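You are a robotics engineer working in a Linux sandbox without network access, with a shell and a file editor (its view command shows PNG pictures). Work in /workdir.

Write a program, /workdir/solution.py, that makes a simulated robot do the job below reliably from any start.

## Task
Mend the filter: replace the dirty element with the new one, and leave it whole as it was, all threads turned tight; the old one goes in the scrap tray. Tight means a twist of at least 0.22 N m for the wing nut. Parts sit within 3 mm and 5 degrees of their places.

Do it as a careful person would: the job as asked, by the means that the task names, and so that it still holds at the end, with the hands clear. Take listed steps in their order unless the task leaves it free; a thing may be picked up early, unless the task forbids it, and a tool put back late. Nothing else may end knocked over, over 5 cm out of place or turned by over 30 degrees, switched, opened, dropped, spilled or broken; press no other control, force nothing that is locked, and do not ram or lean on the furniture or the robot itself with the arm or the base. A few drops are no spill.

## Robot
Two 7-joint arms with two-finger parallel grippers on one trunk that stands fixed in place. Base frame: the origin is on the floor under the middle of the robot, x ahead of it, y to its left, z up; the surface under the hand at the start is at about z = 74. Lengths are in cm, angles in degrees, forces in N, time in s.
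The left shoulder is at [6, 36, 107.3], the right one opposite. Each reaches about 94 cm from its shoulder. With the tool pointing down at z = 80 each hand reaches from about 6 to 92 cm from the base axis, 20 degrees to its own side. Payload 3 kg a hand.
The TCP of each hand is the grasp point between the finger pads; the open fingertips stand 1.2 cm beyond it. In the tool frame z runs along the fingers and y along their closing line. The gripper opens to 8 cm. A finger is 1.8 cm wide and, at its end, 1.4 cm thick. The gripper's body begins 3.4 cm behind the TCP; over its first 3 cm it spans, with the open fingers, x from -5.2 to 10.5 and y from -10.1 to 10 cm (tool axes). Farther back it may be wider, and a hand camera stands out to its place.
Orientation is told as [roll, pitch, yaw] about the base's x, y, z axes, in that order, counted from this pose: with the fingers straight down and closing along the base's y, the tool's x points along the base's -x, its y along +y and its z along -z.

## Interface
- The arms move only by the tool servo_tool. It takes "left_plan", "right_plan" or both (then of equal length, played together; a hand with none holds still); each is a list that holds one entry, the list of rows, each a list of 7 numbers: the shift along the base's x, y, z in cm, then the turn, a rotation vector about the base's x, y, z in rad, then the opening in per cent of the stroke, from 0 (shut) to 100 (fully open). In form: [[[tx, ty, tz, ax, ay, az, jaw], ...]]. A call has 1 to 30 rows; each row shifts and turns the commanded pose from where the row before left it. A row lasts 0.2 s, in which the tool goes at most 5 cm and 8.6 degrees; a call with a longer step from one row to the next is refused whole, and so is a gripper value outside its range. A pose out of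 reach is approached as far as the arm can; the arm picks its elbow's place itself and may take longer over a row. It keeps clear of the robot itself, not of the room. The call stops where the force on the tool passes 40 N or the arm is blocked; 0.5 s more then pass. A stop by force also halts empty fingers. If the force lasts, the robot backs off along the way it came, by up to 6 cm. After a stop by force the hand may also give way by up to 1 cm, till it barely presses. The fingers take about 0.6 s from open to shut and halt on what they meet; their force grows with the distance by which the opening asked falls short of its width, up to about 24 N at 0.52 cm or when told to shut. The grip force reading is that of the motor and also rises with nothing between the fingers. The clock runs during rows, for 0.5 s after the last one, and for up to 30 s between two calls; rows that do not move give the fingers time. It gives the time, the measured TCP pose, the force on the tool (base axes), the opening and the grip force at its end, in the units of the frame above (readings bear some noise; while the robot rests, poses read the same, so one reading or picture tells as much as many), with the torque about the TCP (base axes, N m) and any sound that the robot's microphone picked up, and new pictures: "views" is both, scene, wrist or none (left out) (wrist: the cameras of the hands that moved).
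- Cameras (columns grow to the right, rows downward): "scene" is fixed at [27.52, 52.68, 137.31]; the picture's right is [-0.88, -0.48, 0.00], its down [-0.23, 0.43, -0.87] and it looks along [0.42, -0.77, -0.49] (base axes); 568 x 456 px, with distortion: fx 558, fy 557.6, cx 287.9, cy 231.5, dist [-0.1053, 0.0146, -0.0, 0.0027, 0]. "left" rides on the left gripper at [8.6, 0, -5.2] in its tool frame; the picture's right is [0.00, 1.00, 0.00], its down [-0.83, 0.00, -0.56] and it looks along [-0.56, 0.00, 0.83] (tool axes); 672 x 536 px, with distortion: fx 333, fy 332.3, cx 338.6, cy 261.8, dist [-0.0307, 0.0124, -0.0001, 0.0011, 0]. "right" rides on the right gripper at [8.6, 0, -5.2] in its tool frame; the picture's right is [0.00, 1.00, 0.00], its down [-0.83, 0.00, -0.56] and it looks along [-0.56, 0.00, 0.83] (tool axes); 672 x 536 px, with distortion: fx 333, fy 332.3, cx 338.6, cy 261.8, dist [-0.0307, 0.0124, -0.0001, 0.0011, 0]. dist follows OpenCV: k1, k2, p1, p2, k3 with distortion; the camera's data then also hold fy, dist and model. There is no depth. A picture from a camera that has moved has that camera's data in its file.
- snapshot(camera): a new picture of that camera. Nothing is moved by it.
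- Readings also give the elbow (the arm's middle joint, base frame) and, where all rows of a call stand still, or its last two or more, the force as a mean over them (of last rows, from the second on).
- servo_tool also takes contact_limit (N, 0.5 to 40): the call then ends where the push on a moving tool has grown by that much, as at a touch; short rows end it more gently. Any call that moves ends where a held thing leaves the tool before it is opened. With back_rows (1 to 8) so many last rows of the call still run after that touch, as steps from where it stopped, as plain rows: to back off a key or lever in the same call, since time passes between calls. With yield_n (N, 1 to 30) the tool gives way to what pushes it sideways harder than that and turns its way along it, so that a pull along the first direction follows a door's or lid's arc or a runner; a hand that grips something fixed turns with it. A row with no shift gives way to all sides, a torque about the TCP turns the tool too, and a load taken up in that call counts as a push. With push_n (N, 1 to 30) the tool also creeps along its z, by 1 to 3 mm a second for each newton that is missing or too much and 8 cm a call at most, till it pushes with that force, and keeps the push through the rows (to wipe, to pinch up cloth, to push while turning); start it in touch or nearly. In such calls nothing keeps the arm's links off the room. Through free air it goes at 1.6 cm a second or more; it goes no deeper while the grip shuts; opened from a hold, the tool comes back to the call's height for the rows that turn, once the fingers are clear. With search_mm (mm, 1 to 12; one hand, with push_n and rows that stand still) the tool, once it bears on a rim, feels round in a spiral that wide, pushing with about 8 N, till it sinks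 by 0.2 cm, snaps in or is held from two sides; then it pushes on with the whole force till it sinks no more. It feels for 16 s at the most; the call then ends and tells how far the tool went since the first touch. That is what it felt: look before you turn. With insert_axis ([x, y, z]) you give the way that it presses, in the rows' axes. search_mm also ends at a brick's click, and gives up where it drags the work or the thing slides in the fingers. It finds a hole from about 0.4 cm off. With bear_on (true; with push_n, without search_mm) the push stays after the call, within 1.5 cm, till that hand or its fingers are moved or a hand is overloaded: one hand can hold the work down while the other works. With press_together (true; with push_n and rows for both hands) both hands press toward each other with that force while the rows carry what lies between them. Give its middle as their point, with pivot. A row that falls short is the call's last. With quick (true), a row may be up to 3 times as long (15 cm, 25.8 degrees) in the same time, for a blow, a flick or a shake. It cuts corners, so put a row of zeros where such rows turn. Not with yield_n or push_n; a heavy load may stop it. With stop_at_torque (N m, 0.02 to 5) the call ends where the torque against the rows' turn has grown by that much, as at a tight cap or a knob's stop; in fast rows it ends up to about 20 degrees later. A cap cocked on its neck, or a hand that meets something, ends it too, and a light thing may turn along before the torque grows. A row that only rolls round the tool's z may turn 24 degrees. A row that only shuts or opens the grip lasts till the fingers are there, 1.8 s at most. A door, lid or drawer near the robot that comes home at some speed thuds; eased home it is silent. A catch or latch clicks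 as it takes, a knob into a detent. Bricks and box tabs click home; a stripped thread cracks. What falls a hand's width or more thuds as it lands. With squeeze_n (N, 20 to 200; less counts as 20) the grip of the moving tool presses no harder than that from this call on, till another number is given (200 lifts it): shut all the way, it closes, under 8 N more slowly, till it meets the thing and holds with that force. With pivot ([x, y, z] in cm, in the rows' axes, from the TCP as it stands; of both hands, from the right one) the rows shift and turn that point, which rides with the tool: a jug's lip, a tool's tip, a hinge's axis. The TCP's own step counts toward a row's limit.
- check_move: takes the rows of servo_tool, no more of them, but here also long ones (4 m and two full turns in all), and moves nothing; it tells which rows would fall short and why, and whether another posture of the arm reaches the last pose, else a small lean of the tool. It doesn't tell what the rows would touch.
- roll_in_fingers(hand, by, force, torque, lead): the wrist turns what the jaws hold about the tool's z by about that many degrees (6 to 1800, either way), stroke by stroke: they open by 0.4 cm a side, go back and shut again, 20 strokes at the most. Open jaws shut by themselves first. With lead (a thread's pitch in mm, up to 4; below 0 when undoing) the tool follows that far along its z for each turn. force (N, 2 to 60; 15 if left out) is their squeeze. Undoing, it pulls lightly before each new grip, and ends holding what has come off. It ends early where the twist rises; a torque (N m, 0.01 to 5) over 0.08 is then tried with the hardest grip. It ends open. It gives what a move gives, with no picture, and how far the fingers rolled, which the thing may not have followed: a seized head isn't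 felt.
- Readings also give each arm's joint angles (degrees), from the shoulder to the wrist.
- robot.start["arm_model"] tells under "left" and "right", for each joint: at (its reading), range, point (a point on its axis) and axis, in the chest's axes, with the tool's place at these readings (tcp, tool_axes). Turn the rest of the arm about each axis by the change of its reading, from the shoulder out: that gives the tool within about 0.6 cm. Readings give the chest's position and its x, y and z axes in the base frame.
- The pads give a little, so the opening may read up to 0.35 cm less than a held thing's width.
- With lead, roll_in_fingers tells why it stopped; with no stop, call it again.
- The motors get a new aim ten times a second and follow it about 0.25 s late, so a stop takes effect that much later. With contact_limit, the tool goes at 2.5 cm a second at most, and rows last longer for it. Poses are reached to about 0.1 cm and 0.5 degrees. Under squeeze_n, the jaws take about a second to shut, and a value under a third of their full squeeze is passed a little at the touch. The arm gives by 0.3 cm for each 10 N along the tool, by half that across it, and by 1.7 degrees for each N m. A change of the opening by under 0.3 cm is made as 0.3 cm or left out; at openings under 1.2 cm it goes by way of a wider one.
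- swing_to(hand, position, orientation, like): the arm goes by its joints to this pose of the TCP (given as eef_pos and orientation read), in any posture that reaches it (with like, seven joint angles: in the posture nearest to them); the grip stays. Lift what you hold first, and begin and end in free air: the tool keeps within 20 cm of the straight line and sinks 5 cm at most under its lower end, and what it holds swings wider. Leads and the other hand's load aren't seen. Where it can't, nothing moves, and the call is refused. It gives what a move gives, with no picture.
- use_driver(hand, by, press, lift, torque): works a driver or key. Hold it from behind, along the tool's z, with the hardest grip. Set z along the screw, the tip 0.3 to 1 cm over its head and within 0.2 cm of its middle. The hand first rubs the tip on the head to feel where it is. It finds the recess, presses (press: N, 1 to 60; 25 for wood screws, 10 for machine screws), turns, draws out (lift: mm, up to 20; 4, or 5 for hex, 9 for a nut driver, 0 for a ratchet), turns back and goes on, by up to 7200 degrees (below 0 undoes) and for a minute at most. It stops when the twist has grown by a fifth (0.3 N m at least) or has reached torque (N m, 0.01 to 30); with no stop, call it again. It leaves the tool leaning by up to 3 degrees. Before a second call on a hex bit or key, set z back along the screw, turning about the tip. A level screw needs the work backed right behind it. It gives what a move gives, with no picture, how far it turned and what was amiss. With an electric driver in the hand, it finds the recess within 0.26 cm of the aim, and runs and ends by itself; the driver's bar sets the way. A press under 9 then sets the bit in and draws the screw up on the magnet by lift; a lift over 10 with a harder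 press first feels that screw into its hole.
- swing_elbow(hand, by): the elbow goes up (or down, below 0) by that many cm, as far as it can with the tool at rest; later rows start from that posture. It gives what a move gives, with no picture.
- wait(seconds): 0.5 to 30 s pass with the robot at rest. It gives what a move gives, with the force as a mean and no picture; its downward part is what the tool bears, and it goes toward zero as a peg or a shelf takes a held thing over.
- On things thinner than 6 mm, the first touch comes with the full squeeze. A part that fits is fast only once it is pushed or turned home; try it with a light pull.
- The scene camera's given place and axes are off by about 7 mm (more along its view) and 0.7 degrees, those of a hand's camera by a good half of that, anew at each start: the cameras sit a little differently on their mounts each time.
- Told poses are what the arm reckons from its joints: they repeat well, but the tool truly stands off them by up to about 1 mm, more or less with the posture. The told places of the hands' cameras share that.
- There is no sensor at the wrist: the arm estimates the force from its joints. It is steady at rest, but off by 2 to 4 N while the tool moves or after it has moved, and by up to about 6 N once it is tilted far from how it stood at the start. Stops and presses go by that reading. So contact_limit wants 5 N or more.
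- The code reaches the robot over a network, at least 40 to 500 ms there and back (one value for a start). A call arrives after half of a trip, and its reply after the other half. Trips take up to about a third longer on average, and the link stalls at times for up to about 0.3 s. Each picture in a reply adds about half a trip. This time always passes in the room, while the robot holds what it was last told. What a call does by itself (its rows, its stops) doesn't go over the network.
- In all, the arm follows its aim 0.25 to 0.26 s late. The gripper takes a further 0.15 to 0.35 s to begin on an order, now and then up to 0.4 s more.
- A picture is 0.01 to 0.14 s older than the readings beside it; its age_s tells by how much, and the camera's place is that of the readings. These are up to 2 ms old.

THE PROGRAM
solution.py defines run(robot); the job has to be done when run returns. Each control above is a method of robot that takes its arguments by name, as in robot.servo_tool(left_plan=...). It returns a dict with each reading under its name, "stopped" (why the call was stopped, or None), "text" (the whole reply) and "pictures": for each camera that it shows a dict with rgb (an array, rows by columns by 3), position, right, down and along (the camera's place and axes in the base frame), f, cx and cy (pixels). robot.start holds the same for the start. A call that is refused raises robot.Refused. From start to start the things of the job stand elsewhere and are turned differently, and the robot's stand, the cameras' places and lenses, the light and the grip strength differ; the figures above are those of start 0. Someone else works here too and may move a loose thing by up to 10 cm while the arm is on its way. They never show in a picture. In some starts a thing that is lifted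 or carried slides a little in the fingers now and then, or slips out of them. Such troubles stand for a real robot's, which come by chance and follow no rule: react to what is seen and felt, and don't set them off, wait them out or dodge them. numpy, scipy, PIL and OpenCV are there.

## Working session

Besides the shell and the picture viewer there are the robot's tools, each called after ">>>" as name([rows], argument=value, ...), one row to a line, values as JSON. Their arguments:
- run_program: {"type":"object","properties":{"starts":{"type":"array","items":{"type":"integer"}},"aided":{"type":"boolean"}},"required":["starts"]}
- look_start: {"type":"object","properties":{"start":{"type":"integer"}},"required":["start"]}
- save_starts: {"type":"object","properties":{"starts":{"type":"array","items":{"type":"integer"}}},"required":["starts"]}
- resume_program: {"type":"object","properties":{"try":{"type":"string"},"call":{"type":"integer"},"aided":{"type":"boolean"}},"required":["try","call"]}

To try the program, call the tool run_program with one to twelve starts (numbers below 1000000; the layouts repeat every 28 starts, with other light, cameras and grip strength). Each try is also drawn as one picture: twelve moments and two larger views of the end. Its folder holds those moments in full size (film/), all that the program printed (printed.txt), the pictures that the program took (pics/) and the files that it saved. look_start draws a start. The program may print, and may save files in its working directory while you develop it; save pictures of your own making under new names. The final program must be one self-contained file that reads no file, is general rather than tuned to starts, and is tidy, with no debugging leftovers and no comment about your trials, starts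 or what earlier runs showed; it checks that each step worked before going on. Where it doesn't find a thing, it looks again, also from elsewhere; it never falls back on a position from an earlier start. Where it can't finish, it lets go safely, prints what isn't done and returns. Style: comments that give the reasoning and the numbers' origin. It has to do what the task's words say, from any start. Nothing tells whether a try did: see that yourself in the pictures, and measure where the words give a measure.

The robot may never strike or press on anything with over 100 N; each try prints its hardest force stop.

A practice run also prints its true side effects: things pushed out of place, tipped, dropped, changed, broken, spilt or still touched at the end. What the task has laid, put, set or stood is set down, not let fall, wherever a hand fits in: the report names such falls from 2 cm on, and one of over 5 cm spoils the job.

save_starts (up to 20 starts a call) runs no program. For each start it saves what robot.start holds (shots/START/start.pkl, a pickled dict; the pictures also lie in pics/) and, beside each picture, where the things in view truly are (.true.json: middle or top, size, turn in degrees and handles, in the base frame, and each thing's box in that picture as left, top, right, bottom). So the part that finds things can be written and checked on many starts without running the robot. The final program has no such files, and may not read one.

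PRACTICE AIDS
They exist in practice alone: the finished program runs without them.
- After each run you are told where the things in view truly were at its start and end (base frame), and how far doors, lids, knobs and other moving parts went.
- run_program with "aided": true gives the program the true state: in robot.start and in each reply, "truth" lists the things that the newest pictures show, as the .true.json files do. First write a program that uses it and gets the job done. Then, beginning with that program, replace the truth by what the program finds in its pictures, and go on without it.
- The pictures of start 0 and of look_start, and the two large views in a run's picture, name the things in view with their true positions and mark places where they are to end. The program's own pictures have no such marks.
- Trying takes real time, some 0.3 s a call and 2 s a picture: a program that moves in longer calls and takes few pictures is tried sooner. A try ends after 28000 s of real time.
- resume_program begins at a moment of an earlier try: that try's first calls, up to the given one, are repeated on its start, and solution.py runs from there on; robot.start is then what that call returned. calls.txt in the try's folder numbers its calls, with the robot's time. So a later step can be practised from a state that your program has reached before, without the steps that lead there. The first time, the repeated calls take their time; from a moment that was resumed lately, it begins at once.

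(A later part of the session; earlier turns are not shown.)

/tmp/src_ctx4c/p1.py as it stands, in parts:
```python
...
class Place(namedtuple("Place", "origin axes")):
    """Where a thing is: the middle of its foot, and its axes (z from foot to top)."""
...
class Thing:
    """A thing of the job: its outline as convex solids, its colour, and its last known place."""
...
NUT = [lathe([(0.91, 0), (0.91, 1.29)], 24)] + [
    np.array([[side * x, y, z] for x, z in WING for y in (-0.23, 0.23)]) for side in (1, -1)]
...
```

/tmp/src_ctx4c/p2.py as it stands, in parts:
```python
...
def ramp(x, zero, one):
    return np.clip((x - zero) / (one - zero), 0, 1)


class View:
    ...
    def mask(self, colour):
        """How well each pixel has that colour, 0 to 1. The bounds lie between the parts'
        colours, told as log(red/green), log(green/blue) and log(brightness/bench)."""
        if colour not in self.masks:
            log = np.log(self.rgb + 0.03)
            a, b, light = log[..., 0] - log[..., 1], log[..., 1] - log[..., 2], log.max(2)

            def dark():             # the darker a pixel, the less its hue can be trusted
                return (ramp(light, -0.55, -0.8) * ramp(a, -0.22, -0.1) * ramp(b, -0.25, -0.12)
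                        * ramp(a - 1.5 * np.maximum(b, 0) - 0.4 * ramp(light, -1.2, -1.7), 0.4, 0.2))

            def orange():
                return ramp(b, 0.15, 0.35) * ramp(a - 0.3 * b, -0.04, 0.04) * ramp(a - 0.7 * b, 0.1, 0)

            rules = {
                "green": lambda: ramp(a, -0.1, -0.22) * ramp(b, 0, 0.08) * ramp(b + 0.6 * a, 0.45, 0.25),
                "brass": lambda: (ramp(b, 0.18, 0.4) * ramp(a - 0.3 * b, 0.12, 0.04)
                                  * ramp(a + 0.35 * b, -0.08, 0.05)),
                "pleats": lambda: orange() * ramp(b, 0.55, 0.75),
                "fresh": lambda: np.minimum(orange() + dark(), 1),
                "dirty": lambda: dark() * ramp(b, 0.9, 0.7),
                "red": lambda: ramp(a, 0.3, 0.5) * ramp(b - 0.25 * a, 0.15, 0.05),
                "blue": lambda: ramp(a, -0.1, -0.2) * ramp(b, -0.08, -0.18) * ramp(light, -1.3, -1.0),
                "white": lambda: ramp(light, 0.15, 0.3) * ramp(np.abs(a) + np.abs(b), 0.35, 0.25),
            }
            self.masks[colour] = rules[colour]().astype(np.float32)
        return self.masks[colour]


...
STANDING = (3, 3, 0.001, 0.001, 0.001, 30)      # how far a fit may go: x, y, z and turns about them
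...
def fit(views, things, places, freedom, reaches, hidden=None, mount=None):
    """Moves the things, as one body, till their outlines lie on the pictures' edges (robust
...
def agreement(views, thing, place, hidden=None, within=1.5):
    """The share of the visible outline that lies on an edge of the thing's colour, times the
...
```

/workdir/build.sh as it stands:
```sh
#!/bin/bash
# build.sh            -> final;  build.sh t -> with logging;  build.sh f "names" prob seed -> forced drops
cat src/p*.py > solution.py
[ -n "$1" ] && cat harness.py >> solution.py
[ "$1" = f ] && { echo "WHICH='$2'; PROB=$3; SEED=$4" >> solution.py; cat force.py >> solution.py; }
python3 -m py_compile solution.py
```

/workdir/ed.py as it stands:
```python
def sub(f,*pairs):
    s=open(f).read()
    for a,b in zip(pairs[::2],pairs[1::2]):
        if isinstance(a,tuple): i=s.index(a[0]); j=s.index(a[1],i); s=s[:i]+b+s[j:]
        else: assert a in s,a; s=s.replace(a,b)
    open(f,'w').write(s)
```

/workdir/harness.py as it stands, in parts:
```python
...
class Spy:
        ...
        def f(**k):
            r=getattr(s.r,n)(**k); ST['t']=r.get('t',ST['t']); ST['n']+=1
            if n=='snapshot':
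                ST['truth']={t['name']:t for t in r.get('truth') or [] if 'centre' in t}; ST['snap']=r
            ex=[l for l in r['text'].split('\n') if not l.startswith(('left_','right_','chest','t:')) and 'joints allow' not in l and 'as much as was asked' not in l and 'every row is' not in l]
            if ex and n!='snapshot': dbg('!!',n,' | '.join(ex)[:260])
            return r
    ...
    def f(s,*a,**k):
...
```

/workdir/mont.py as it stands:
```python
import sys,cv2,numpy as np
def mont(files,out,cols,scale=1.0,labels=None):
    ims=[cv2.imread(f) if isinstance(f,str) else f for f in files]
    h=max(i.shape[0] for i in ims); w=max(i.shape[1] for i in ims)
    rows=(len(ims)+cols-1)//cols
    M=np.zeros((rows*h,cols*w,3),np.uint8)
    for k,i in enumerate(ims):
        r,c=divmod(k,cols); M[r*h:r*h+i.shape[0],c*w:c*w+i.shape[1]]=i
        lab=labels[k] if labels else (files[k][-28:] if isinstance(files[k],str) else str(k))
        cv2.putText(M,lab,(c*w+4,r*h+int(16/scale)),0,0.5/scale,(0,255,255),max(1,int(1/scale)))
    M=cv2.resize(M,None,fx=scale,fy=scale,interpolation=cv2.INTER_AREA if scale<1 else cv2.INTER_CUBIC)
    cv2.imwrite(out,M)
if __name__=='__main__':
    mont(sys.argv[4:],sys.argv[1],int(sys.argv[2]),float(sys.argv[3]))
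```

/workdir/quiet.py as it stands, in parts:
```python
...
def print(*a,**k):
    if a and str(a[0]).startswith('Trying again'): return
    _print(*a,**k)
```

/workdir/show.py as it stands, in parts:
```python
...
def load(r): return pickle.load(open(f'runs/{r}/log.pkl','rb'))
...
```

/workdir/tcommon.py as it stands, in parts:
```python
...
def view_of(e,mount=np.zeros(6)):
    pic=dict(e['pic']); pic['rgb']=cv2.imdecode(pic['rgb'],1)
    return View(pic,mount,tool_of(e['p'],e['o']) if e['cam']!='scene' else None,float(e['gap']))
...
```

```bash
cd /workdir && cat src/p6.py
```

```text
# ---------------------------------------------------------------------------------- handling

Grasp = namedtuple("Grasp", "pose width proper")
TILTS = (-40, 65)       # beyond these the camera or the gripper's body is the lowest point
SWINGS = sorted(range(-150, 151, 15), key=abs)      # the last joint's range, from its middle
SHALLOW = 0.7           # so far above a hold the pads, which end 1.2 beyond the TCP, still grip it
TIGHT = 0.85            # N m; the 0.22 asked for, between two readings that may each err by 0.3
STROKES = 20            # the thread takes twelve half turns
FITS = 0.25             # parts have to sit within 3 mm


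def lean(grip):
    """How far a held part's axis is turned about the closing line, from straight up the tool.
    No tilt rights a part that is held askew or by its ends, so that counts like upside down."""
    return heading([-grip.axes[2, 2], -grip.axes[0, 2]]) if abs(grip.axes[1, 2]) < 0.2 else 180.0


def alike(a, b):
    """Whether two poses put the fingers in about the same places."""
    return apart(a, b) < 1 and abs(wrap(a[3] - b[3], 180)) < 10 and abs(abs(a[4]) - abs(b[4])) < 8


def opening_for(width):
    return min(width + 2.4, OPEN)


def setting_pose(part, grip, point, yaw, tilt_left):
    """The pose that sets a part down on the point, with no more than that tilt left."""
    tilt = np.clip(lean(grip), -tilt_left, tilt_left) - lean(grip)
    pose = np.array([0, 0, 0, yaw, tilt if abs(tilt) > 2.5 else 0.0])      # less is the camera's error
    tool = tool_at(pose)
    lowest = tool.of(np.concatenate([grip.of(part.corners), *finger_solids(0)]))[:, 2].min()
    pose[:3] = point - at_height(tool.of(grip.of(part.middle)), lowest)
    return pose


class Job(Bench):
    """Takes parts and puts them down, and works the nut."""

    # ---- taking

    def tilts_left(self, part, grip):
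        """The tilts at which the hand can set the part on the bench, best first: upright, rocking
        upright, on its side, tipping onto its side, or as it is held."""
        for tilt_left in (0, part.sway / 2, part.sway, 90, 120, 180):
            pose = setting_pose(part, grip, self.head.place.origin, 0, tilt_left)
            body = tool_at(pose).of(np.concatenate(GRIPPER))
            if TILTS[0] <= pose[4] <= TILTS[1] and body[:, 2].min() > TABLE + 0.2:
                yield tilt_left

    def grasps(self, part):
        """All ways to take the part, best first: the pinch that the assembly needs, then other
        holds, by how near to upright they can bring it with the least tilt of the tool."""
        hand, place, stands = self.hand, part.place, part.stands
        ahead = heading(place.axes[:, 0 if stands else 2])

        def awkward(yaw):
            return abs(wrap(yaw - hand.easy_yaw(place.origin)))

        def square(yaw):
            return abs(wrap(yaw - ahead, 180)) < 1

        yaws = sorted(ahead + np.arange(0, 360, 15), key=awkward)
        for yaw in yaws:
            if stands and (square(yaw) or not part.winged):
                yield Grasp(np.array([*place.of(UP * part.pinch.height), yaw, 0]), part.pinch.width, True)
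        ends = [place, part.flipped()] if part.reversible and not stands else [place]
        rated = []
        for end, (rank, hold), yaw in itertools.product(ends, enumerate(part.holds), yaws):
            if not (stands or square(yaw) or hold is part.holds[-1]):
                continue
            for tilt in range(*TILTS, 5 if square(yaw) and not stands else 10):
                pose = np.array([*end.of(UP * hold.height), yaw, tilt])
                grip = tool_at(raised(pose, SHALLOW)).inverse().then(end)
                tilt_left = next(self.tilts_left(part, grip), 180)
                turned = max(abs(lean(grip)) - tilt_left, 0)
                cost = 2 * tilt_left + (tilt ** 2 + turned ** 2 / 2) / 100 + 3 * rank + awkward(yaw) / 20
                rated.append((cost, Grasp(pose, hold.width, False)))
        yield from (grasp for _, grasp in sorted(rated, key=first))

    def choose_grasp(self, part):
        hand, around, own = self.hand, self.obstacles(part), part.place.of(part.skin)
        if self.on_filter(part):    # the pinches are made to clear the filter's own parts
            around = self.obstacles(*filter(self.on_filter, self.others()))
        for grasp in self.grasps(part):
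            if any(alike(grasp.pose, pose) for pose in self.failed_grasps):
                continue
            solids = hand.solids(grasp.pose, opening_for(grasp.width))
            rise = max(0, rise_needed(solids[:4], around, 0.1), rise_needed(solids[4:], around, 0.4))
            if not grasp.proper and rise <= SHALLOW:    # the fingers also need room to shut
                rise = max(rise, rise_needed(hand.solids(grasp.pose, grasp.width + 0.3), own, 0.05),
                           rise_needed(hand.solids(grasp.pose, grasp.width - 0.5)[:4], around, 0.1))
            if rise <= (0 if grasp.proper else SHALLOW) and hand.can(raised(grasp.pose, rise)):
                return grasp._replace(pose=raised(grasp.pose, rise))
        return None

    def aim(self, part, pose, leeway):
        """Looks at the part again and brings the hand over it; returns the corrected pose."""
        hand, before, pose = self.hand, part.place, pose.copy()
        self.confirm(hand.look(), part, STANDING if part.stands else LYING)
        shift = part.place.then(before.inverse())
        if apart(shift.of(pose[:3]), pose) > leeway:
            raise Mishap(f"the {part.name} has moved")
        pose[:3] = shift.of(pose[:3])
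        if part.winged or not part.stands:
            pose[3] += heading(shift.axes[:, 0])
        hand.move(raised(pose, hand.pose[2] - pose[2]), step=0.5)
        return pose

    def take(self, part, grasp):
        """Aims from just above, and for the pinch once more with the fingers round the part."""
        hand = self.hand
        self.travel(grasp.pose)
        pose = self.aim(part, hand.unwound(grasp.pose), 1.5)
        hand.set_opening(opening_for(grasp.width))
        blocked = hand.lower(pose) and hand.pose[2] > pose[2] + 0.3
        if not blocked:
            if grasp.proper:
                self.aim(part, pose, 0.5)
            hand.set_opening(0)
        least = grasp.width - 0.4 if grasp.proper else EMPTY        # the pads give by up to 0.35
        if blocked or not least < hand.gap < grasp.width + 0.5 or np.linalg.norm(hand.force) > CAUGHT:
            part.place = None
            if not grasp.proper:
                self.failed_grasps.append(pose)
            raise Mishap(f"the fingers did not get hold of the {part.name}")
        part.choose_top(-hand.tool.axes[:, 2])
        hand.load, hand.grip, hand.held_gap = part, hand.tool.inverse().then(part.place), hand.gap
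        part.place = None

    def check_grip(self, view):
        """Measures how the load sits in the fingers now: it may have slid or swung."""
        hand, found = self.hand, []
        for swing in (0, -12, 12, -25, 25, -40, 40):
            guess = hand.tool.then(Place(np.zeros(3), turn(0, swing))).then(hand.grip)
            place = fit([view], [hand.load], [guess], (0.5, 0.5, 0.5, 5, 5, 10), (20, 12, 6, 3, 3)).places[0]
            found.append((agreement([view], hand.load, place), place))
            if found[-1][0] > SURE:
                break
        score, place = max(found, key=first)
        if score < LIKELY:          # it hangs by an end, so reckon with it being lower
            hand.grip = Place(hand.grip.origin + 2 * UP, hand.grip.axes)
            raise Mishap(f"the {hand.load.name} has slid")
        hand.grip = hand.tool.inverse().then(place)

    # ---- putting

    def free_spots(self, hands):
        """Points of the bench for the load to wait on, best first: with room round them, not in
        line with another thing, and beside the filter. The nut leaves the best one to the bowl."""
        axis = self.head.place.origin
        taken = [self.obstacles()[:, :2]]
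        for thing in self.others(self.head, self.leaflet):
            if not self.on_filter(thing):
                lane = np.arange(apart(thing.place.origin, axis) if thing is self.nut else 0, 40)
                taken.append(axis[:2] + lane[:, None] * turn(heading(thing.place.origin - axis))[:2, 0])
        spots = axis + box(range(-18, 13, 2), range(-34, 35, 2), (0,))
        room = cKDTree(np.concatenate(taken)).query(spots[:, :2])[0]
        rated = [(min(free, 9) - 0.2 * apart(spot, axis) - 0.25 * abs(spot[0] - axis[0]), spot)
                 for spot, free in zip(spots, room) if free > 6 and all(hand.reaches(spot) for hand in hands)]
        spots = [spot for _, spot in sorted(rated, key=first, reverse=True)]
        if self.hand.load is self.nut and not self.scrapped():
            return sorted(spots, key=lambda spot: min(apart(spot, p) for p in np.linspace(axis, spots[0], 8)) < 10)
        return spots

    def tray_spots(self):
        """Points of the tray's floor that leave an element a centimetre to the walls."""
        return self.tray.place.of(box((0, -2, 2), (0, -3, 3), (TRAY_FLOOR,)))

    def choose_setting(self, points):
        hand, part = self.hand, self.hand.load
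        around = self.obstacles()

        def possible(pose):
            solids = hand.solids(raised(pose, MARGIN + 0.1), OPEN, with_load=False)
            return rise_needed(solids, around, MARGIN) <= 0 and hand.can(pose)

        for tilt_left in self.tilts_left(part, hand.grip):
            for point in points[:40]:
                for swing in SWINGS:
                    yaw = hand.easy_yaw(point) + swing
                    pose = setting_pose(part, hand.grip, point, yaw, tilt_left)
                    # A part that stays on its side is laid so that the next grasp can lean over its top.
                    retake = np.array([*pose[:3] + UP, heading(-tool_at(pose).then(hand.grip).axes[:, 2]), -25])
                    if possible(pose) and (tilt_left <= part.sway or possible(retake)):
                        return point, yaw, tilt_left
        raise Trouble(f"there is no room to set the {part.name} down")

    def let_go(self):
        hand, part = self.hand, self.hand.load
        part.place, hand.load = hand.tool.then(hand.grip), None
        hand.set_opening(opening_for(hand.gap))
        top = part.place.of(part.corners)[:, 2].max()
        hand.move(raised(hand.pose, max(top + 4 - hand.pose[2], 3)), step=2.0)
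        hand.set_opening(OPEN)

    def set_down(self, points):
        """Sets the load down on the first of the points where there is room, by touch."""
        hand, part = self.hand, self.hand.load
        point, yaw, tilt_left = self.choose_setting(points)
        walls = self.tray.height if self.in_tray(point) else 0      # stays over them till the tray is seen again
        self.travel(raised(setting_pose(part, hand.grip, point, yaw, tilt_left), walls + MARGIN))
        view = hand.look()
        hangs = abs(lean(hand.grip)) < 20
        if hangs:                   # else the camera sees little more than its end
            self.check_grip(view)
        if walls:
            inside = self.tray.place.inverse().of(point)
            self.confirm(view, self.tray)
            point = self.tray.place.of(inside)
        pose = hand.unwound(setting_pose(part, hand.grip, point, yaw, next(self.tilts_left(part, hand.grip), 180)))
        self.travel(pose)
        if not hand.lower(raised(pose, -0.8)) and hangs:    # a part held sideways swivels unfelt
            raise Mishap(f"the {part.name} did not touch down")
        self.let_go()
        if part.place.tilt > part.sway + 3:     # it tips over or rolls
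            part.place = None
            self.locate(part)
        else:
            part.place = Place(at_height(part.place.origin, point[2]), turn(heading(part.place.axes[:, 0])))
            self.confirm(hand.look(), part)

    def thread_on(self, height):
        """Puts the load over the rod and lowers it till its foot rests at that height."""
        hand, part = self.hand, self.hand.load
        seat = at_height(hand.rod, height)
        self.travel(setting_pose(part, hand.grip, seat, hand.easy_yaw(seat), 0))
        self.check_grip(hand.look())
        pose = setting_pose(part, hand.grip, seat, hand.easy_yaw(seat), 0)
        hand.move(raised(pose, hand.pose[2] - pose[2]), step=0.5)
        for feel in (True, True, False):
            hand.lower(raised(pose, -0.6))
            if hand.pose[2] < pose[2] + FITS:
                break
            if feel:                # it stands on the rod's end or on the cup's lip
                hand.play([[0] * 6 + [hand.jaw]] * 2, push_n=6, search_mm=3)
        if hand.pose[2] > pose[2] + min(1.0, ROD_TOP - height - 0.3):
            raise Mishap(f"the {part.name} does not go on")
        self.let_go()
        part.place = Place(seat, turn(heading(part.place.axes[:, 0])))
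        self.check_height(part, height)

    def check_height(self, part, height):
        self.confirm(self.hand.look(), part, (0.05, 0.05, 1, 1, 1, 30))
        if abs(part.place.origin[2] - height) > FITS or part.place.tilt > 4:
            raise Mishap(f"the {part.name} is not seated")

    # ---- the nut

    def nut_caught(self):
        return self.on_filter(self.nut) and self.nut.place.origin[2] < NUT_SEAT + THREAD / 2

    def stroke(self, way, **options):
        """Turns the nut along its thread, up (1) or down (-1), to a quarter turn past the
        middle of the wrist's range."""
        hand = self.hand
        by = hand.easy_yaw(hand.pose) + 90 * way - hand.pose[3]
        return hand.roll(by, by / 360 * PITCH, **options)

    def regrip(self, way, foot):
        """Goes half a turn back and grips again; foot is the nut's height by now."""
        hand, pinch = self.hand, self.nut.pinch
        hand.set_opening(6.0)       # the wings, 4.8 wide, pass between the fingers
        hand.roll(-180 * way, np.clip(foot, NUT_SEAT, NUT_SEAT + THREAD) + pinch.height - hand.pose[2])
        hand.set_opening(0)
        if abs(hand.gap - pinch.width) > 0.4:
            raise Mishap("the fingers missed the wing nut")

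    def comes_off(self):
        """Whether the nut follows a lift of 4 mm, which pulls with 13 N on one that is still on."""
        hand, height = self.hand, self.hand.pose[2]
        hand.roll(0, 0.4)
        if hand.pose[2] > height + 0.25:
            return True
        hand.roll(0, -0.4)
        return False

    def unscrew(self):
        """Half turns, with a light pull after each of the last ones, till the nut comes off."""
        hand = self.hand
        hand.load = None            # the rod still holds it
        start = hand.tool.of(hand.grip.origin)[2]
        for count in range(STROKES):
            foot = start + count * PITCH / 2
            if foot > NUT_SEAT + THREAD - PITCH and self.comes_off():
                hand.load = self.nut
                return
            if count:
                self.regrip(1, foot)
            if self.stroke(1, stop_at_torque=2 * TIGHT):
                break
        raise Mishap("the wing nut does not come off")

    def tighten(self):
        """Screws the nut down the rod till the wrist feels the twist."""
        start, caught = self.nut.place.origin[2], self.nut_caught()
        if not self.pick(self.nut, [hand for hand in self.hands_in_turn() if hand.reaches(self.head.place.origin)]):
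            raise Trouble("no hand can get at the wing nut")
        hand = self.hand
        hand.load = None
        for count in range(1, STROKES):
            idle = hand.torque[2]
            if count <= 2 and not caught:
                self.stroke(-1, push_n=5)
            elif self.stroke(-1, angle=12, stop_at_torque=TIGHT / 2):
                # The hub slips in the pads till the wings bear on the fingers; from there
                # each small step adds 0.15 N m.
                while hand.torque[2] - idle < TIGHT and hand.pose[3] > hand.easy_yaw(hand.pose) - 145:
                    hand.roll(-5)
                if hand.torque[2] - idle >= TIGHT:
                    hand.load = self.nut
                    self.let_go()
                    return
            self.regrip(-1, start - count * PITCH / 2)
        raise Mishap("the wing nut does not draw tight")

    # ---- whole steps

    def pick(self, part, hands):
        """Takes the part with the first of the hands that can; returns the grasp, or None."""
        for hand in hands:
            if hand.reaches(part.place.of(part.middle), STRETCH):
                self.use(hand)
                grasp = self.choose_grasp(part)
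                if grasp:
                    self.take(part, grasp)
                    return grasp
        return None

    def drag(self, part, hand):
        """Presses the shut fingers on the part and draws it 4 cm toward the open; tells whether it could."""
        around, middle = self.obstacles(part), part.place.of(part.middle)
        self.use(hand)
        ways = lathe([(4, 0)], 12)
        room = cKDTree(around[:, :2]).query((middle + ways)[:, :2])[0]
        for way, tilt, swing in itertools.product(ways[np.argsort(-room)[:3]], (0, -20, 30), SWINGS):
            start = np.array([*middle, hand.easy_yaw(middle) + swing, tilt])
            start[2] += rise_needed(hand.solids(start, 0), part.place.of(part.skin), 0)
            end = start + [*way, 0, 0]
            if all(rise_needed(hand.solids(pose, 0), around, 0.3) <= 0 and hand.can(pose) for pose in (start, end)):
                hand.set_opening(0)
                self.travel(start)
                part.place = None
                hand.lower(raised(start, -0.3))
                hand.move(hand.pose + end - start, step=0.4)
                hand.move(raised(hand.pose, 5))
                hand.set_opening(OPEN)
                return True
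        return False

    def make_room(self, part):
        """For a part that lies too tight for any grasp: moves a neighbour out of the way of the
        gripper, which spans 10 cm to either side, or the part itself, or what is uppermost on the filter."""
        here = part.place.of(part.middle)
        near = [other for other in self.others(part, self.tray, self.head, self.leaflet)
                if apart(other.place.origin, here) < 16]

        def moved(other):
            if not self.pick(other, self.hands_in_turn()):
                return False
            self.set_down([spot for spot in self.free_spots([self.hand]) if apart(spot, here) > 17])
            return True

        if not (any(moved(other) for other in near if not self.on_filter(other))
                or any(self.drag(part, hand) for hand in self.hands_in_turn())
                or any(map(moved, list(filter(self.on_filter, near))[:1]))):
            raise Trouble(f"no hand can get at the {part.name}")

    def fetch(self, part, goals):
        """Gets the part, properly pinched, into a hand that reaches one of the goals. Where that
        cannot be had at once, the part is first stood on a spot within that hand's reach."""
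        able = [hand for hand in self.hands if any(map(hand.reaches, goals))]
        if not able:
            raise Trouble(f"the place for the {part.name} is out of reach")
        for attempt in range(12):
            self.locate(part)
            part.choose_top(UP)
            screwed = part is self.nut and self.on_filter(part)
            grasp = self.pick(part, sorted(self.hands_in_turn(),
                                           key=lambda hand: (not hand.reaches(part.place.origin), hand not in able)))
            if not grasp:
                self.make_room(part)
                continue
            if screwed:
                self.unscrew()
            if self.hand in able and (grasp.proper or (part is self.dirty and attempt > 2)):    # scrap may lie
                return
            self.set_down(self.free_spots([self.hand] if self.hand in able else self.hands))
        raise Trouble(f"the {part.name} cannot be stood up")

    def recover(self):
        """Frees the hand after a mishap. A load that is still held is set down, never let fall."""
        hand = self.hand
        hand.wait(2)                # whatever fell comes to rest
        if hand.holding:
            with suppress(Mishap, Trouble):
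                self.locate(self.tray)
                self.use(hand)
                self.set_down(self.free_spots([hand]))
            hand.wait(2)
        if hand.holding:
            with suppress(Mishap):
                while hand.pose[2] > TABLE and not hand.lower(raised(hand.pose, -1.2)):
                    pass
        hand.load = None
        if hand.gap > EMPTY:
            hand.set_opening(opening_for(hand.gap))
        with suppress(Mishap):
            hand.move(raised(hand.pose, np.clip(hand.pose[2] + 6, ROD_TOP + 4, LOOKOUT) - hand.pose[2]))
        hand.set_opening(OPEN)

    def set_aside(self, part):
        if self.on_filter(part) or not part.stands or apart(part.place.origin, self.head.place.origin) < 13:
            self.fetch(part, [self.head.place.origin])
            self.set_down(self.free_spots([self.hand]))

    def scrap(self):
        try:
            self.fetch(self.dirty, self.tray_spots())
        except Trouble:
            if self.scrapped():     # it has slipped into the tray and lies too tight to be taken again
                return
            raise
        self.set_down(self.tray_spots())

    def assemble(self, *parts):
        """Puts the last of the parts on the filter, and those before it if they are off again."""
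        for count, part in enumerate(parts):
            if part is parts[-1] or not self.on_filter(part):
                self.fetch(part, [self.head.place.origin])
                if not all(map(self.on_filter, parts[:count])):
                    raise Mishap(f"the filter had to be opened to get at the {part.name}")
                self.thread_on(NUT_SEAT + THREAD if part is self.nut else SEAT)

    def close(self):
        if not self.nut_caught():
            self.assemble(self.fresh, self.bowl, self.nut)
        self.tighten()
        self.nut.place = Place(at_height(self.hand.rod, NUT_SEAT), turn(37) @ self.nut.place.axes)
        self.check_height(self.nut, NUT_SEAT)

    def review(self):
        self.take_stock()
        if not self.scrapped():
            self.scrap()

    def steps(self):
        return [("take the wing nut off", lambda: self.set_aside(self.nut)),
                ("take the bowl off", lambda: self.set_aside(self.bowl)),
                ("put the dirty element in the scrap tray", self.scrap),
                ("put the new element on", lambda: self.assemble(self.fresh)),
                ("put the bowl on", lambda: self.assemble(self.fresh, self.bowl)),
                ("screw the wing nut on tight", self.close),
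                ("see that the dirty element is still in the tray", self.review)]

    def persist(self, step):
        for attempt in range(8):
            try:
                if attempt:
                    self.take_stock()
                return step()
            except Mishap as mishap:
                print(f"Trying again: {mishap}.")
                self.recover()
        raise Trouble("too many attempts failed")


def run(robot):
    job = Job(robot)
    steps = job.steps()
    try:
        job.survey()
        while steps:
            job.persist(steps[0][1])
            steps.pop(0)
    except (Trouble, Mishap, robot.Refused) as trouble:
        with suppress(Mishap, robot.Refused):
            job.recover()
        print(f"Stopped, as {trouble}. Not done: {'; '.join(name for name, _ in steps)}.")
    with suppress(Mishap, robot.Refused):
        job.park()
```

```bash
cd /workdir && cat t_y.py tcommon.py ed.py show.py ev.sh; cat harness.py; ls runs | tail -20; ls runs/031_start60 runs/031_start60/pics | head -40
```

```text
from tcommon import *
L=pickle.load(open('runs/031_start60/log.pkl','rb'))+[pickle.load(open('runs/030_start60/log.pkl','rb'))[i] for i in (14,17)]
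th=Thing('n','brass',NUT); p=Place(np.array([63.6,-33.6,74.4]),turn(168)); A=[];B=[]
for e in L:
    v=view_of(e,e['mount']); A.append(draw(v,[(th,p)],1.4,280))
    ins=cv2.erode(v.outline(th.solids,p),np.ones((3,3)))>0; lg=np.log(v.rgb+0.03); a=(lg[...,0]-lg[...,1]); b=lg[...,1]-lg[...,2]
    out=(cv2.dilate(v.outline(th.solids,p),np.ones((25,25)))>0)&(cv2.dilate(v.outline(th.solids,p),np.ones((9,9)))==0)
    print('in a',np.percentile(a[ins],[10,50,90]),'b',np.percentile(b[ins],[10,50,90]),'out a',np.percentile(a[out],[10,50,90]),'b',np.percentile(b[out],[10,50,90]))
    v.rgb=np.repeat(v.mask('brass')[...,None],3,2)*1.9; B.append(draw(v,[(th,p)],1.4,280))
cv2.imwrite('v/a.png',np.vstack([np.hstack(A),np.hstack(B)]))
import pickle,glob,json,time,sys
for f in sorted(glob.glob('src/p*.py')): exec(compile(open(f).read(),f,'exec'))
from mont import mont
np.set_printoptions(precision=2,suppress=True,linewidth=160)
FLIP=np.diag([-1.,1,-1])
def tool_of(p,o): return Place(np.array(p,float),Rotation.from_euler('xyz',o,degrees=True).as_matrix()@FLIP)
def view_of(e,mount=np.zeros(6)):
    pic=dict(e['pic']); pic['rgb']=cv2.imdecode(pic['rgb'],1)
    return View(pic,mount,tool_of(e['p'],e['o']) if e['cam']!='scene' else None,float(e['gap']))
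def tr(e,n):
    for t in e['truth'] or []:
        if t['name']==n and 'centre' in t: return t
def tplace(t): return Place(np.array([*t['centre'][:2],t['foot_top_z'][0]]),turn(t['yaw']))
def draw(v,items,crop=None,size=None):
    im=np.clip(v.rgb*128,0,255).astype(np.uint8)[...,::-1].copy(); im[v.blind>0]=im[v.blind>0]//2+np.array([60,0,60],np.uint8)
    o=np.zeros(2); s=1
    if crop is not None:
        px=np.concatenate([v.project(p.of(t.corners)) for t,p in items]); c=(px.min(0)+px.max(0))/2; r=(px.max(0)-px.min(0)).max()/2*crop
        o=c-r; s=size/(2*r); im=cv2.warpAffine(im,np.array([[s,0,-o[0]*s],[0,s,-o[1]*s]]),(size,size),flags=cv2.INTER_CUBIC)
    for t,p in items:
        P,N=rim_points(v,t,p)
        for q in (v.project(p.of(P))-o)*s: cv2.circle(im,tuple(int(x) for x in np.round(np.clip(q,-3000,3000))),1 if s>1.5 else 0,(255,255,0),-1)
    return im
def sub(f,*pairs):
    s=open(f).read()
    for a,b in zip(pairs[::2],pairs[1::2]):
        if isinstance(a,tuple): i=s.index(a[0]); j=s.index(a[1],i); s=s[:i]+b+s[j:]
        else: assert a in s,a; s=s.replace(a,b)
    open(f,'w').write(s)
exec(open('tcommon.py').read())
class R: start=pickle.load(open('shots/0/start.pkl','rb'))
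J=Job(R); TH={t.name:t for t in J.loose+[J.head,J.leaflet,J.filter]}
def load(r): return pickle.load(open(f'runs/{r}/log.pkl','rb'))
if __name__=='__main__':
    ims=[];lab=[]
    for a in sys.argv[3:]:
        r,ns=a.split(':'); L=load(r)
        for n in ns.split(','):
            e=L[int(n)]; v=view_of(e,e['mount']); best={}
            for nm,p,ag in e['fits']:
                if ag>=best.get(nm,(-1,))[0]: best[nm]=(ag,Place(*p))
            ims.append(draw(v,[(TH[k],p) for k,(ag,p) in best.items()])); lab.append(f'{r}:{n} '+' '.join('%.2f'%x[0] for x in best.values()))
    mont(ims,'v/a.png',int(sys.argv[1]),float(sys.argv[2]),lab)
#!/bin/bash
# compact event view of a run's dbg.txt
for r in "$@"; do echo "== $r"; grep -E 'FORCED|UNWOUND|drag|make_room|EXC|search [a-z ]*\[[0-9]+, |proper=False|choose_setting.*[1-9][0-9.]*\)$|lean -?[0-9]{2}|out of reach|of_reach' runs/$r/dbg.txt | grep -v check_move | sed -E 's/ +/ /g; s/Grasp\(pose=array//; s/true tilt/T/; s/wing nut/nut/g; s/ element//g; s/is not where it was/gone/; s/ hx -?[0-9]+//; s/(\[0\.[0-9]+ ?)( 0\.[0-9]* ?)+\]/\1]/; s/^ ?[0-9.]+ //; s/ ERR \[[^]]*\]//; s/, proper=False.//; s/([0-9]\.[0-9])[0-9]+/\1/g' | cut -c1-160; done

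# ======================= test harness (never in the final file)
import pickle, time, traceback
np.set_printoptions(precision=2,suppress=True,linewidth=200)
LOG=[]; TXT=open('dbg.txt','w'); ST={'t':0,'truth':{}, 'depth':0,'n':0}
TN={'bowl':'filter bowl','filter':'filter bowl'}
def dbg(*a): print('%6.1f #%d'%(ST['t'],ST['n']),' '*ST['depth'],*a,file=TXT,flush=True)
def pl(p): return 'None' if p is None else f'{p.origin} tilt {p.tilt:.1f} hx {heading(p.axes[:,0]):.0f} hz {heading(p.axes[:,2]):.0f}'
def err(th,p):
    t=ST['truth'].get(TN.get(th.name,th.name))
    if not t or p is None: return ''
    c=p.of(th.corners); return f' ERR {np.append(p.of(UP*th.height/2)[:2]-t["centre"][:2],c[:,2].min()-t["foot_top_z"][0])} true tilt {t["tilt"]} yaw {t["yaw"]}'
class Spy:
    def __init__(s,r): s.r=r; s.start=r.start; s.Refused=r.Refused
    def __getattr__(s,n):
        def f(**k):
            r=getattr(s.r,n)(**k); ST['t']=r.get('t',ST['t']); ST['n']+=1
            if n=='snapshot':
                ST['truth']={t['name']:t for t in r.get('truth') or [] if 'centre' in t}; ST['snap']=r
            ex=[l for l in r['text'].split('\n') if not l.startswith(('left_','right_','chest','t:')) and 'joints allow' not in l and 'as much as was asked' not in l and 'every row is' not in l]
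            if ex and n!='snapshot': dbg('!!',n,' | '.join(ex)[:260])
            return r
        return f
_note=Hand.note
def note(s,r): _note(s,r); s.force=np.array(r[s.side+'_ft_force']); ST['j3']=max(ST.get('j3',0),abs(s.joints[2]))
Hand.note=note
_look=Hand.look
def look(s):
    v=_look(s); r=ST['snap']; pic=dict(r['pictures'][s.side]); pic['rgb']=cv2.imencode('.png',pic['rgb'])[1]
    v.n=len(LOG); LOG.append(dict(tag='',cam=s.side,pic=pic,truth=r.get('truth'),p=s.tool.origin,o=Rotation.from_matrix(s.tool.axes@FINGERS_DOWN).as_euler('xyz',degrees=True),gap=s.gap,mount=s.mount,known={t.name:tuple(t.place) for t in ST['job'].others()},fits=[]))
    return v
Hand.look=look
_ag=agreement
def agreement(views,thing,place,hidden=None,**k):
    a=_ag(views,thing,place,hidden,**k); ST['ag']=a
    for v in views: LOG[v.n]['fits'].append((thing.name,tuple(place),a))
    return a
_search=search
def search(views,thing,*a,**k):
    r=_search(views,thing,*a,**k); dbg('search',thing.name,[v.n for v in views],np.array([x[0] for x in r[:5]]),pl(r[0][1])+err(thing,r[0][1]) if r else ''); return r
def spy(cls,name,post=None,pre=True):
    g=getattr(cls,name)
    def f(s,*a,**k):
        if pre: dbg(name,*[x.name if isinstance(x,Thing) else x for x in a if isinstance(x,(Thing,Grasp,float,int))])
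        ST['depth']+=1
        try: r=g(s,*a,**k)
        except (Mishap,Trouble) as e:
            if not getattr(e,'told',0): e.told=1; dbg('EXC',name,e,'pic',len(LOG)-1,'ag %.2f'%ST.get('ag',0),ST['job'].hand.pose,ST['job'].hand.gap)
            raise
        finally: ST['depth']-=1
        if post: dbg(' >'+name,post(s,r,*a))
        return r
    setattr(cls,name,f)
for n in ('fetch','set_down','thread_on','unscrew','tighten','recover','inspect','drag','make_room'): spy(Job,n)
spy(Hand,'unwind',lambda s,r,*a:f'UNWOUND {s.joints}',False)
spy(Job,'take',lambda s,r,*a:f'{s.hand.side} gap {s.hand.gap} {s.hand.pose} F {s.hand.force}')
spy(Job,'calibrate',lambda s,r:f'{s.hand.side} {s.hand.rod} ag {ST["ag"]:.2f} mount {s.hand.mount[:3]}'+err(s.nut,s.nut.place),False)
spy(Job,'confirm',lambda s,r,v,t,*a:f'{t.name} pic {v.n} ag {ST["ag"]:.2f} {pl(t.place)}'+err(t,t.place),False)
spy(Job,'check_grip',lambda s,r,*a:f'pic {len(LOG)-1} ag {max(x[2] for x in LOG[-1]["fits"]):.2f} lean {lean(s.hand.grip):.1f} grip {s.hand.grip.origin} gap {s.hand.gap}'+err(s.hand.load,s.hand.tool.then(s.hand.grip)),False)
spy(Job,'choose_setting',lambda s,r,*a:r,False)
spy(Hand,'lower',lambda s,r,p:f'{"touch" if r else "free"} {s.pose} over aim {s.pose[2]-p[2]:.2f} F {s.force}',False)
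_roll=Hand.roll
def roll(s,by,*a,**k):
    r=_roll(s,by,*a,**k)
    if r or abs(by)<10 or 'push_n' in k: dbg('roll %.0f'%by,s.pose,'F',s.force,'Tz',s.torque[2],s.gap)
    return r
Hand.roll=roll
_init=Job.__init__
def init(s,r): ST['job']=s; _init(s,r)
Job.__init__=init
_run=run
def run(robot):
    t=time.process_time()
    try: _run(Spy(robot))
    except Exception: print(traceback.format_exc()[-900:])
    finally: pickle.dump(LOG,open('log.pkl','wb')); print('t',ST['t'],'pics',len(LOG),'j3',ST['j3'],'cpu %.0f'%(time.process_time()-t))
028_start51
029_start44
029_start50
029_start52
029_start53
029_start54
029_start55
029_start56
029_start57
029_start58
029_start59
030_start57
030_start59
030_start60
030_start61
030_start62
030_start63
030_start64
030_start65
031_start60
runs/031_start60:
calls.txt
dbg.txt
film
film.png
log.pkl
pics
printed.txt
solution.py

runs/031_start60/pics:
121_right.json
121_right.png
124_right.json
124_right.png
127_right.json
127_right.png
131_right.json
131_right.png
```

```bash
cd /workdir && python3 t_y.py
```

```text
in a [0.17 0.68 1.86] b [0.36 0.59 0.87] out a [1.05 1.26 1.44] b [0.06 0.1  0.16]
in a [0.2  0.66 1.73] b [0.42 0.63 0.89] out a [1.28 1.39 1.51] b [0.11 0.14 0.18]
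in a [0.16 0.46 1.51] b [0.44 0.58 0.87] out a [0.93 1.21 1.38] b [0.05 0.08 0.11]
in a [0.19 0.61 1.81] b [0.4  0.56 0.91] out a [0.96 1.2  1.3 ] b [0.04 0.06 0.09]
in a [0.13 0.26 0.91] b [0.48 0.54 0.89] out a [0.9  0.98 1.06] b [0.05 0.06 0.07]
```

View /workdir/v/a.png

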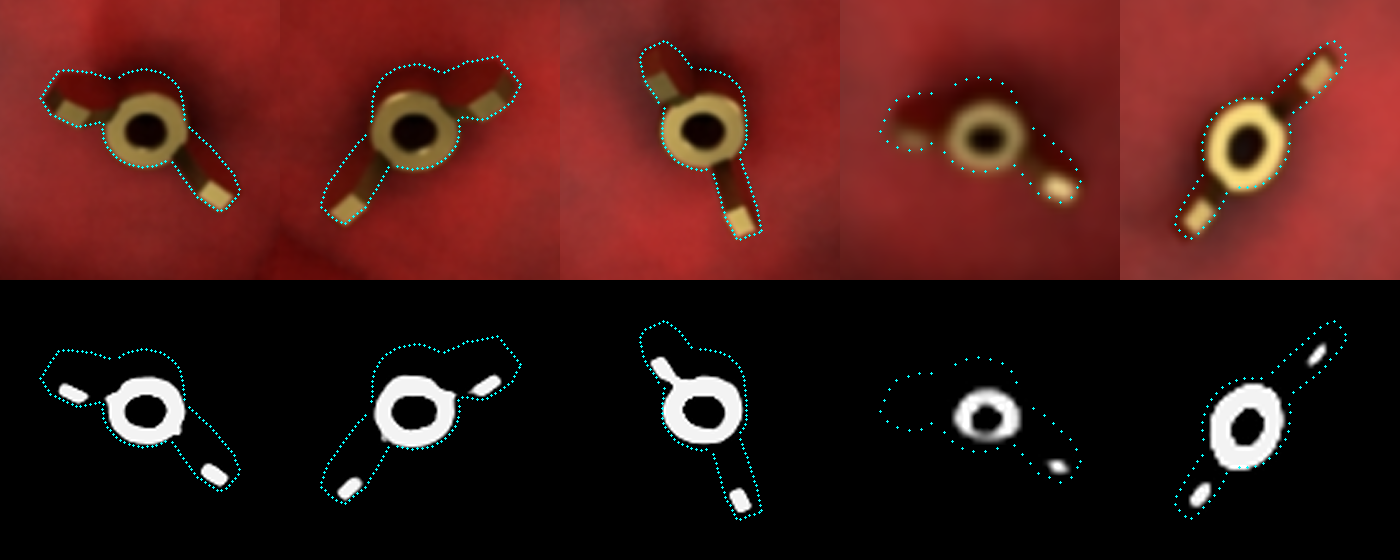

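```bash
cd /workdir && cat > e_.py <<'EOF'
from ed import sub
sub('src/p2.py',
'''            rules = {
                "green"''',
'''            def brass():            # in the tray it mirrors the red, but still swallows the blue
                amid_red = ramp(cv2.blur(self.mask("red"), (41, 41)), 0.2, 0.4)
                return (ramp(b, 0.18, 0.4) * ramp(a + 0.35 * b, -0.08, 0.05)
                        * np.maximum(ramp(a - 0.3 * b, 0.12, 0.04), amid_red))

            rules = {
                "green"''',
('''                "brass": lambda''','''                "pleats"'''),
'''                "brass": brass,
''')
EOF
python3 e_.py && cat >> t_y.py <<'EOF'
for e in L:
    v=view_of(e,e['mount']); q=fit([v],[th],[p],STANDING,(20,12,6,3,3)).places[0]; print(agreement([v],th,q),q.origin)
EOF
python3 t_y.py | tail -5
```

```text
0.7635056005739899 [ 63.65 -33.6   74.4 ]
0.8211049099538563 [ 63.64 -33.59  74.4 ]
0.8048655790691842 [ 63.67 -33.62  74.4 ]
0.800865241342526 [ 63.72 -33.55  74.4 ]
0.7158209739522075 [ 63.73 -33.67  74.4 ]
```

View /workdir/v/a.png

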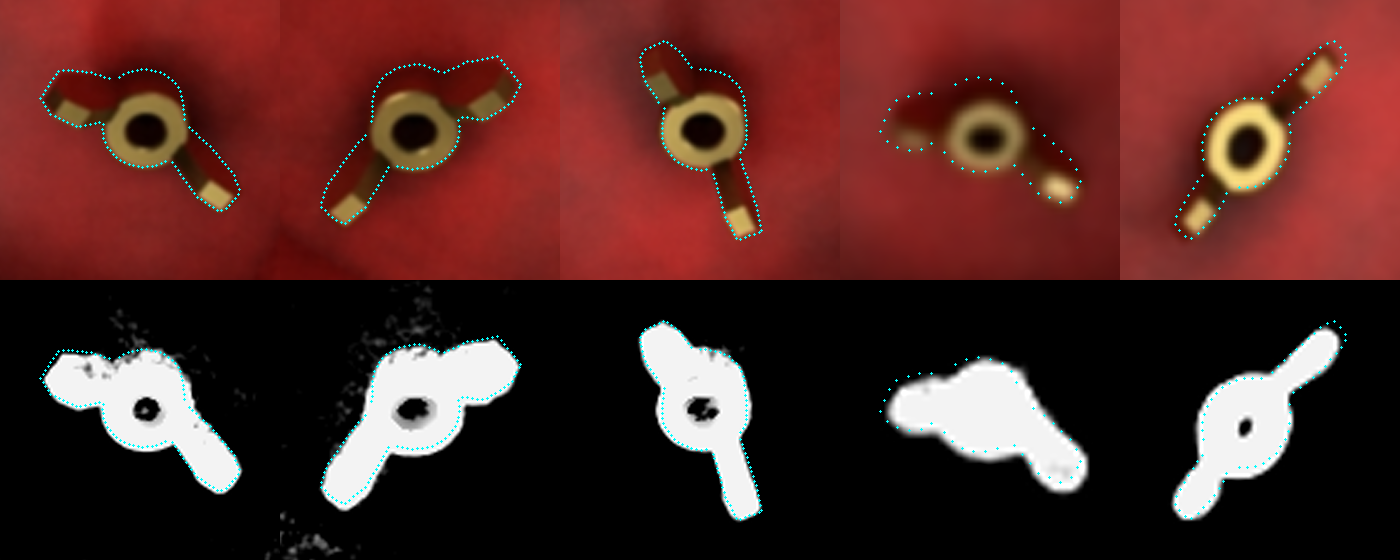

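```bash
cd /workdir && cat > t_z.py <<'EOF'
from tcommon import *
import os
from multiprocessing import Pool
th=Thing('n','brass',NUT)
def one(r):
    try: L=pickle.load(open(r,'rb'))
    except Exception: return None
    d=[];fr=[];bs=[]
    for e in L:
        fits=[f for f in e.get('fits',[]) if f[0]=='wing nut']
        tr_='scrap tray' in e.get('known',{})
        if not fits and not tr_: continue
        v=view_of(e,e['mount'])
        if fits:
            nm,p,ag=max(fits,key=lambda f:f[2])
            if ag>0.3:
                new=agreement([v],th,Place(*p))
                v2=view_of(e,e['mount']); v2.masks['red']=np.zeros(v.blind.shape,np.float32)
                d.append(new-agreement([v2],th,Place(*p)))
        red=cv2.erode((v.mask('red')>0.5).astype(np.uint8),np.ones((5,5)))>0
        if red.sum()>3000:
            fr.append(v.mask('brass')[red].mean())
            lg=np.log(v.rgb+0.03); bs.append(np.percentile((lg[...,1]-lg[...,2])[red],95))
    return r.split('/')[1],min(d,default=0),max(fr,default=0),max(bs,default=0)
rs=sorted(glob.glob('runs/02[4-9]_*/log.pkl')+glob.glob('runs/03*/log.pkl'))
with Pool(8) as P: R=[x for x in P.map(one,rs) if x]
print(len(R))
for k,s in ((1,1),(2,-1),(3,-1)): print([(x[0],round(float(x[k]),2)) for x in sorted(R,key=lambda x:s*x[k])[:8]])
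EOF
nproc; time python3 t_z.py
```

```text
2
57
[('025_start8', -0.02), ('028_start51', -0.02), ('025_start5', -0.02), ('030_start62', -0.01), ('029_start44', -0.01), ('028_start44', -0.01), ('029_start55', -0.01), ('025_start14', -0.0)]
[('027_start5', 0.06), ('025_start8', 0.05), ('030_start62', 0.05), ('025_start5', 0.05), ('024_start10', 0.05), ('028_start42', 0.05), ('029_start55', 0.05), ('030_start60', 0.05)]
[('030_start60', 0.28), ('029_start55', 0.27), ('027_start5', 0.27), ('025_start5', 0.27), ('024_start10', 0.27), ('025_start8', 0.27), ('030_start65', 0.25), ('027_start23', 0.25)]
real	1m52.649s
user	3m36.476s
sys	0m4.535s
```

```bash
cd /workdir && grep -n "^WHICH" runs/030_start60/solution.py; cat force.py fault.py quiet.py; tail -12 runs/030_start60/solution.py
```

```text
1461:WHICH='wing nut,bowl,dirty element,new element'; PROB=0.4; SEED=11

# ---- forced drops (test only): open the jaws in the high part of a carry
_play=Hand.play; FD={'rng':None,'left':3,'last':None}
def play(s,rows,**k):
    j=ST['job']
    if FD['rng'] is None: FD['rng']=np.random.default_rng(int(abs(s.pose[0]*100+s.pose[1]*1e4))+SEED)
    if s.load and FD['left'] and not k and len(rows)>5 and s.load.name in WHICH:
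        P=s.pose[:3]+np.cumsum(np.array(rows)[:,:3],0); d=np.hypot(*(P-j.head.place.origin)[:,:2].T)
        c=np.flatnonzero((d>1.0)&(d<10))
        d0=apart(s.pose,j.head.place.origin); key=(s.load.name,d0<1)
        if len(c) and min(d0,d[-1])<1 and FD['last']!=key and FD['rng'].random()<PROB:
            i=max(FD['rng'].choice(c)-1,0); FD['left']-=1; FD['last']=key; dbg('FORCED DROP',s.load.name,P[i],'%.1f'%d[i])
            rows=[list(r) for r in rows[:i+4]]
            for r in rows[i:]: r[6]=min(100,float(s.gap)*12.5+20)
            rows+=[[0]*6+[rows[-1][6]]]*2+[[0]*7]*2
    return _play(s,rows,**k)
Hand.play=play

# ---- test only: mishaps out of the blue
FI={'rng':None,'n':0,'re':0}
_play2=Hand.play
def play2(s,rows,**k):
    r=_play2(s,rows,**k); j=ST['job']
    if FI['rng'] is None: FI['rng']=np.random.default_rng(int(abs(s.pose[0]*100+s.pose[1]*1e4))+FSEED)
    stack=[f.name for f in traceback.extract_stack()]
    if 'persist' in stack and 'recover' not in stack and FI['n']<FMAX and FI['rng'].random()<(FP/3 if 'unscrew' in stack or 'tighten' in stack else FP):
        FI['n']+=1; dbg('FORCED fault',[n for n in stack[stack.index('persist')+1:-1] if n not in ('f','<lambda>')]); raise Mishap('test')
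    return r
Hand.play=play2
_print=print
def print(*a,**k):
    if a and str(a[0]).startswith('Trying again'): return
    _print(*a,**k)
def play2(s,rows,**k):
    r=_play2(s,rows,**k); j=ST['job']
    if FI['rng'] is None: FI['rng']=np.random.default_rng(int(abs(s.pose[0]*100+s.pose[1]*1e4))+FSEED)
    stack=[f.name for f in traceback.extract_stack()]
    if 'persist' in stack and 'recover' not in stack and FI['n']<FMAX and FI['rng'].random()<(FP/3 if 'unscrew' in stack or 'tighten' in stack else FP):
        FI['n']+=1; dbg('FORCED fault',[n for n in stack[stack.index('persist')+1:-1] if n not in ('f','<lambda>')]); raise Mishap('test')
    return r
Hand.play=play2
_print=print
def print(*a,**k):
    if a and str(a[0]).startswith('Trying again'): return
    _print(*a,**k)
```

```bash
cd /workdir && grep -n "^FSEED" runs/030_start60/solution.py; ./build.sh f "wing nut,bowl,dirty element,new element" 0.4 11 && grep "^FSEED" runs/030_start60/solution.py >> solution.py && cat fault.py quiet.py >> solution.py && python3 -m py_compile solution.py; grep -c ERR runs/030_start60/dbg.txt
```

```text
1479:FSEED=2; FMAX=3; FP=0.012
23
```

>>> run_program(starts=[60], aided=true)

```text
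start 60: the program ran to its end; ended at 1173 s after 642 calls; force stops 1, the hardest at 51 N; side effects: none; picture: runs/032_start60/film.png
truly, at the start (base frame, cm): new element middle [70.8, 9.0, 77.6], turned -48.0 degrees; filter bowl middle [67.0, -10.0, 83.3], turned -90.0 degrees; wing nut middle [67.0, -10.0, 89.4], turned -90.0 degrees; scrap tray top [62.0, -33.0, 74.4], turned -90.0 degrees; scrap tray middle [62.0, -33.0, 75.7], turned -90.0 degrees
truly, at the end (base frame, cm): filter bowl middle [67.0, -9.9, 83.3], turned -77.0 degrees; wing nut middle [67.0, -10.0, 89.4], turned -133.0 degrees; dirty element middle [61.9, -34.7, 78.0], turned 69.0 degrees; scrap tray top [61.9, -34.7, 74.4], turned -94.0 degrees
t 1172.7 pics 105 j3 126.5 cpu 33
```

```bash
cd /workdir && ./ev.sh 032_start60; grep -n "force" runs/032_start60/dbg.txt | head
```

```text
== 032_start60
#89 FORCED DROP nut [ 64.1 -19.8 87.3] 10.2
#90 EXC set_down the nut slipped pic 11 ag 0.7 [ 59.4 -16.2 87.3 96.7 -0.1 ] 0.0
#104 search nut [13, 14, 15] [0.6] [ 63.7 -19.7 75. ] tilt 90.7 hz -173 T 90 yaw 98.0
#110 take nut ([ 62.4, -19.8, 75.3 , 67.4, 0. ]), width=4.8
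#118 >choose_setting (array([ 51.0, -10.0, 74. ]), 74.9, 180)
#119 EXC set_down the right arm was stopped: stopped in row 1 (right hand): the force on the tool changed by as much as was asked; the commanded pose now lies o
#122 >choose_setting (array([ 51.0, -10.0, 74. ]), 74.9, 180)
#142 search nut [21, 22, 23] [0.8] [ 51.1 -10.7 74.9] tilt 88.5 hz 145 T 90 yaw 54.0
#153 take nut ([ 49.7, -9.7, 75.5, 324.8 , -25. ]), width=4.8
#157 FORCED fault ['set_aside', 'fetch', 'pick', 'take', 'set_opening']
#157 EXC take test pic 27 ag 0.5 [ 49.7 -9.7 76.7 -34.6 -25.1 ] 7.1
#168 take nut ([ 49.7, -9.7, 75.5, 324.7, -25. ]), width=4.8
#175 >choose_setting (array([ 51.0, -10.0, 74. ]), 104.9, 15.0)
#237 FORCED DROP dirty [ 67.0 -16.5 90.1] 6.5
#238 EXC set_down the dirty slipped pic 43 ag 0.6 [ 67.0 -20.0 86.6 56.2 0. ] 0.0
#251 search dirty [45, 46, 47] [0.5] [ 66.3 -19.2 79.5] tilt 115.0 hz -93 T 115 yaw 51.0
#261 take dirty ([ 66.2, -22.4, 78.7, 267.0, 0. ]), width=5.6
#343 FORCED DROP new [67.0 -4.6 95.4] 5.4
#344 EXC thread_on the new slipped pic 64 ag 0.6 [67.0 -8.1 98.5 68.4 -0.2 ] 0.0
#358 search new [66, 67, 68] [0.7] [56.2 18.7 76.8] tilt 89.9 hz 60 T 90 yaw -30.0
#361 >unwind UNWOUND [ 9.5 -33.6 -37.1 140.3 -21. 69. -15.1]
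#380 take new ([ 57.1, 20.3, 76.8, 59.7, -20. ]), width=5.6
#389 >choose_setting (array([ 77.0, -36.0, 74. ]), -75.0, 7.5)
#505 FORCED fault ['close', 'tighten', 'roll', 'roll']
#505 EXC tighten test pic 89 ag 0.8 [ 67.0 -9.9 90.1 -38.3 -0.2 ] 1.7
#517 search nut [91, 92, 93] [0.7] [ 67.0 -10.0 88.7] tilt 0.3 hz 139 T 0 yaw 140.0
46: 228.0 #116    !! servo_tool stops so far: 1, the hardest at 51 N | stopped in row 1 (right hand): the force on the tool passed its limit at 51 N (the readings are from after the stop); the commanded pose is now the measured one
51: 230.8 #119    EXC set_down the right arm was stopped: stopped in row 1 (right hand): the force on the tool changed by as much as was asked; the commanded pose now lies on the row's line, as far along as the tool got pic 18 ag 0.74 [ 61.24 -19.25  75.57  68.7    0.5 ] 1.57
```

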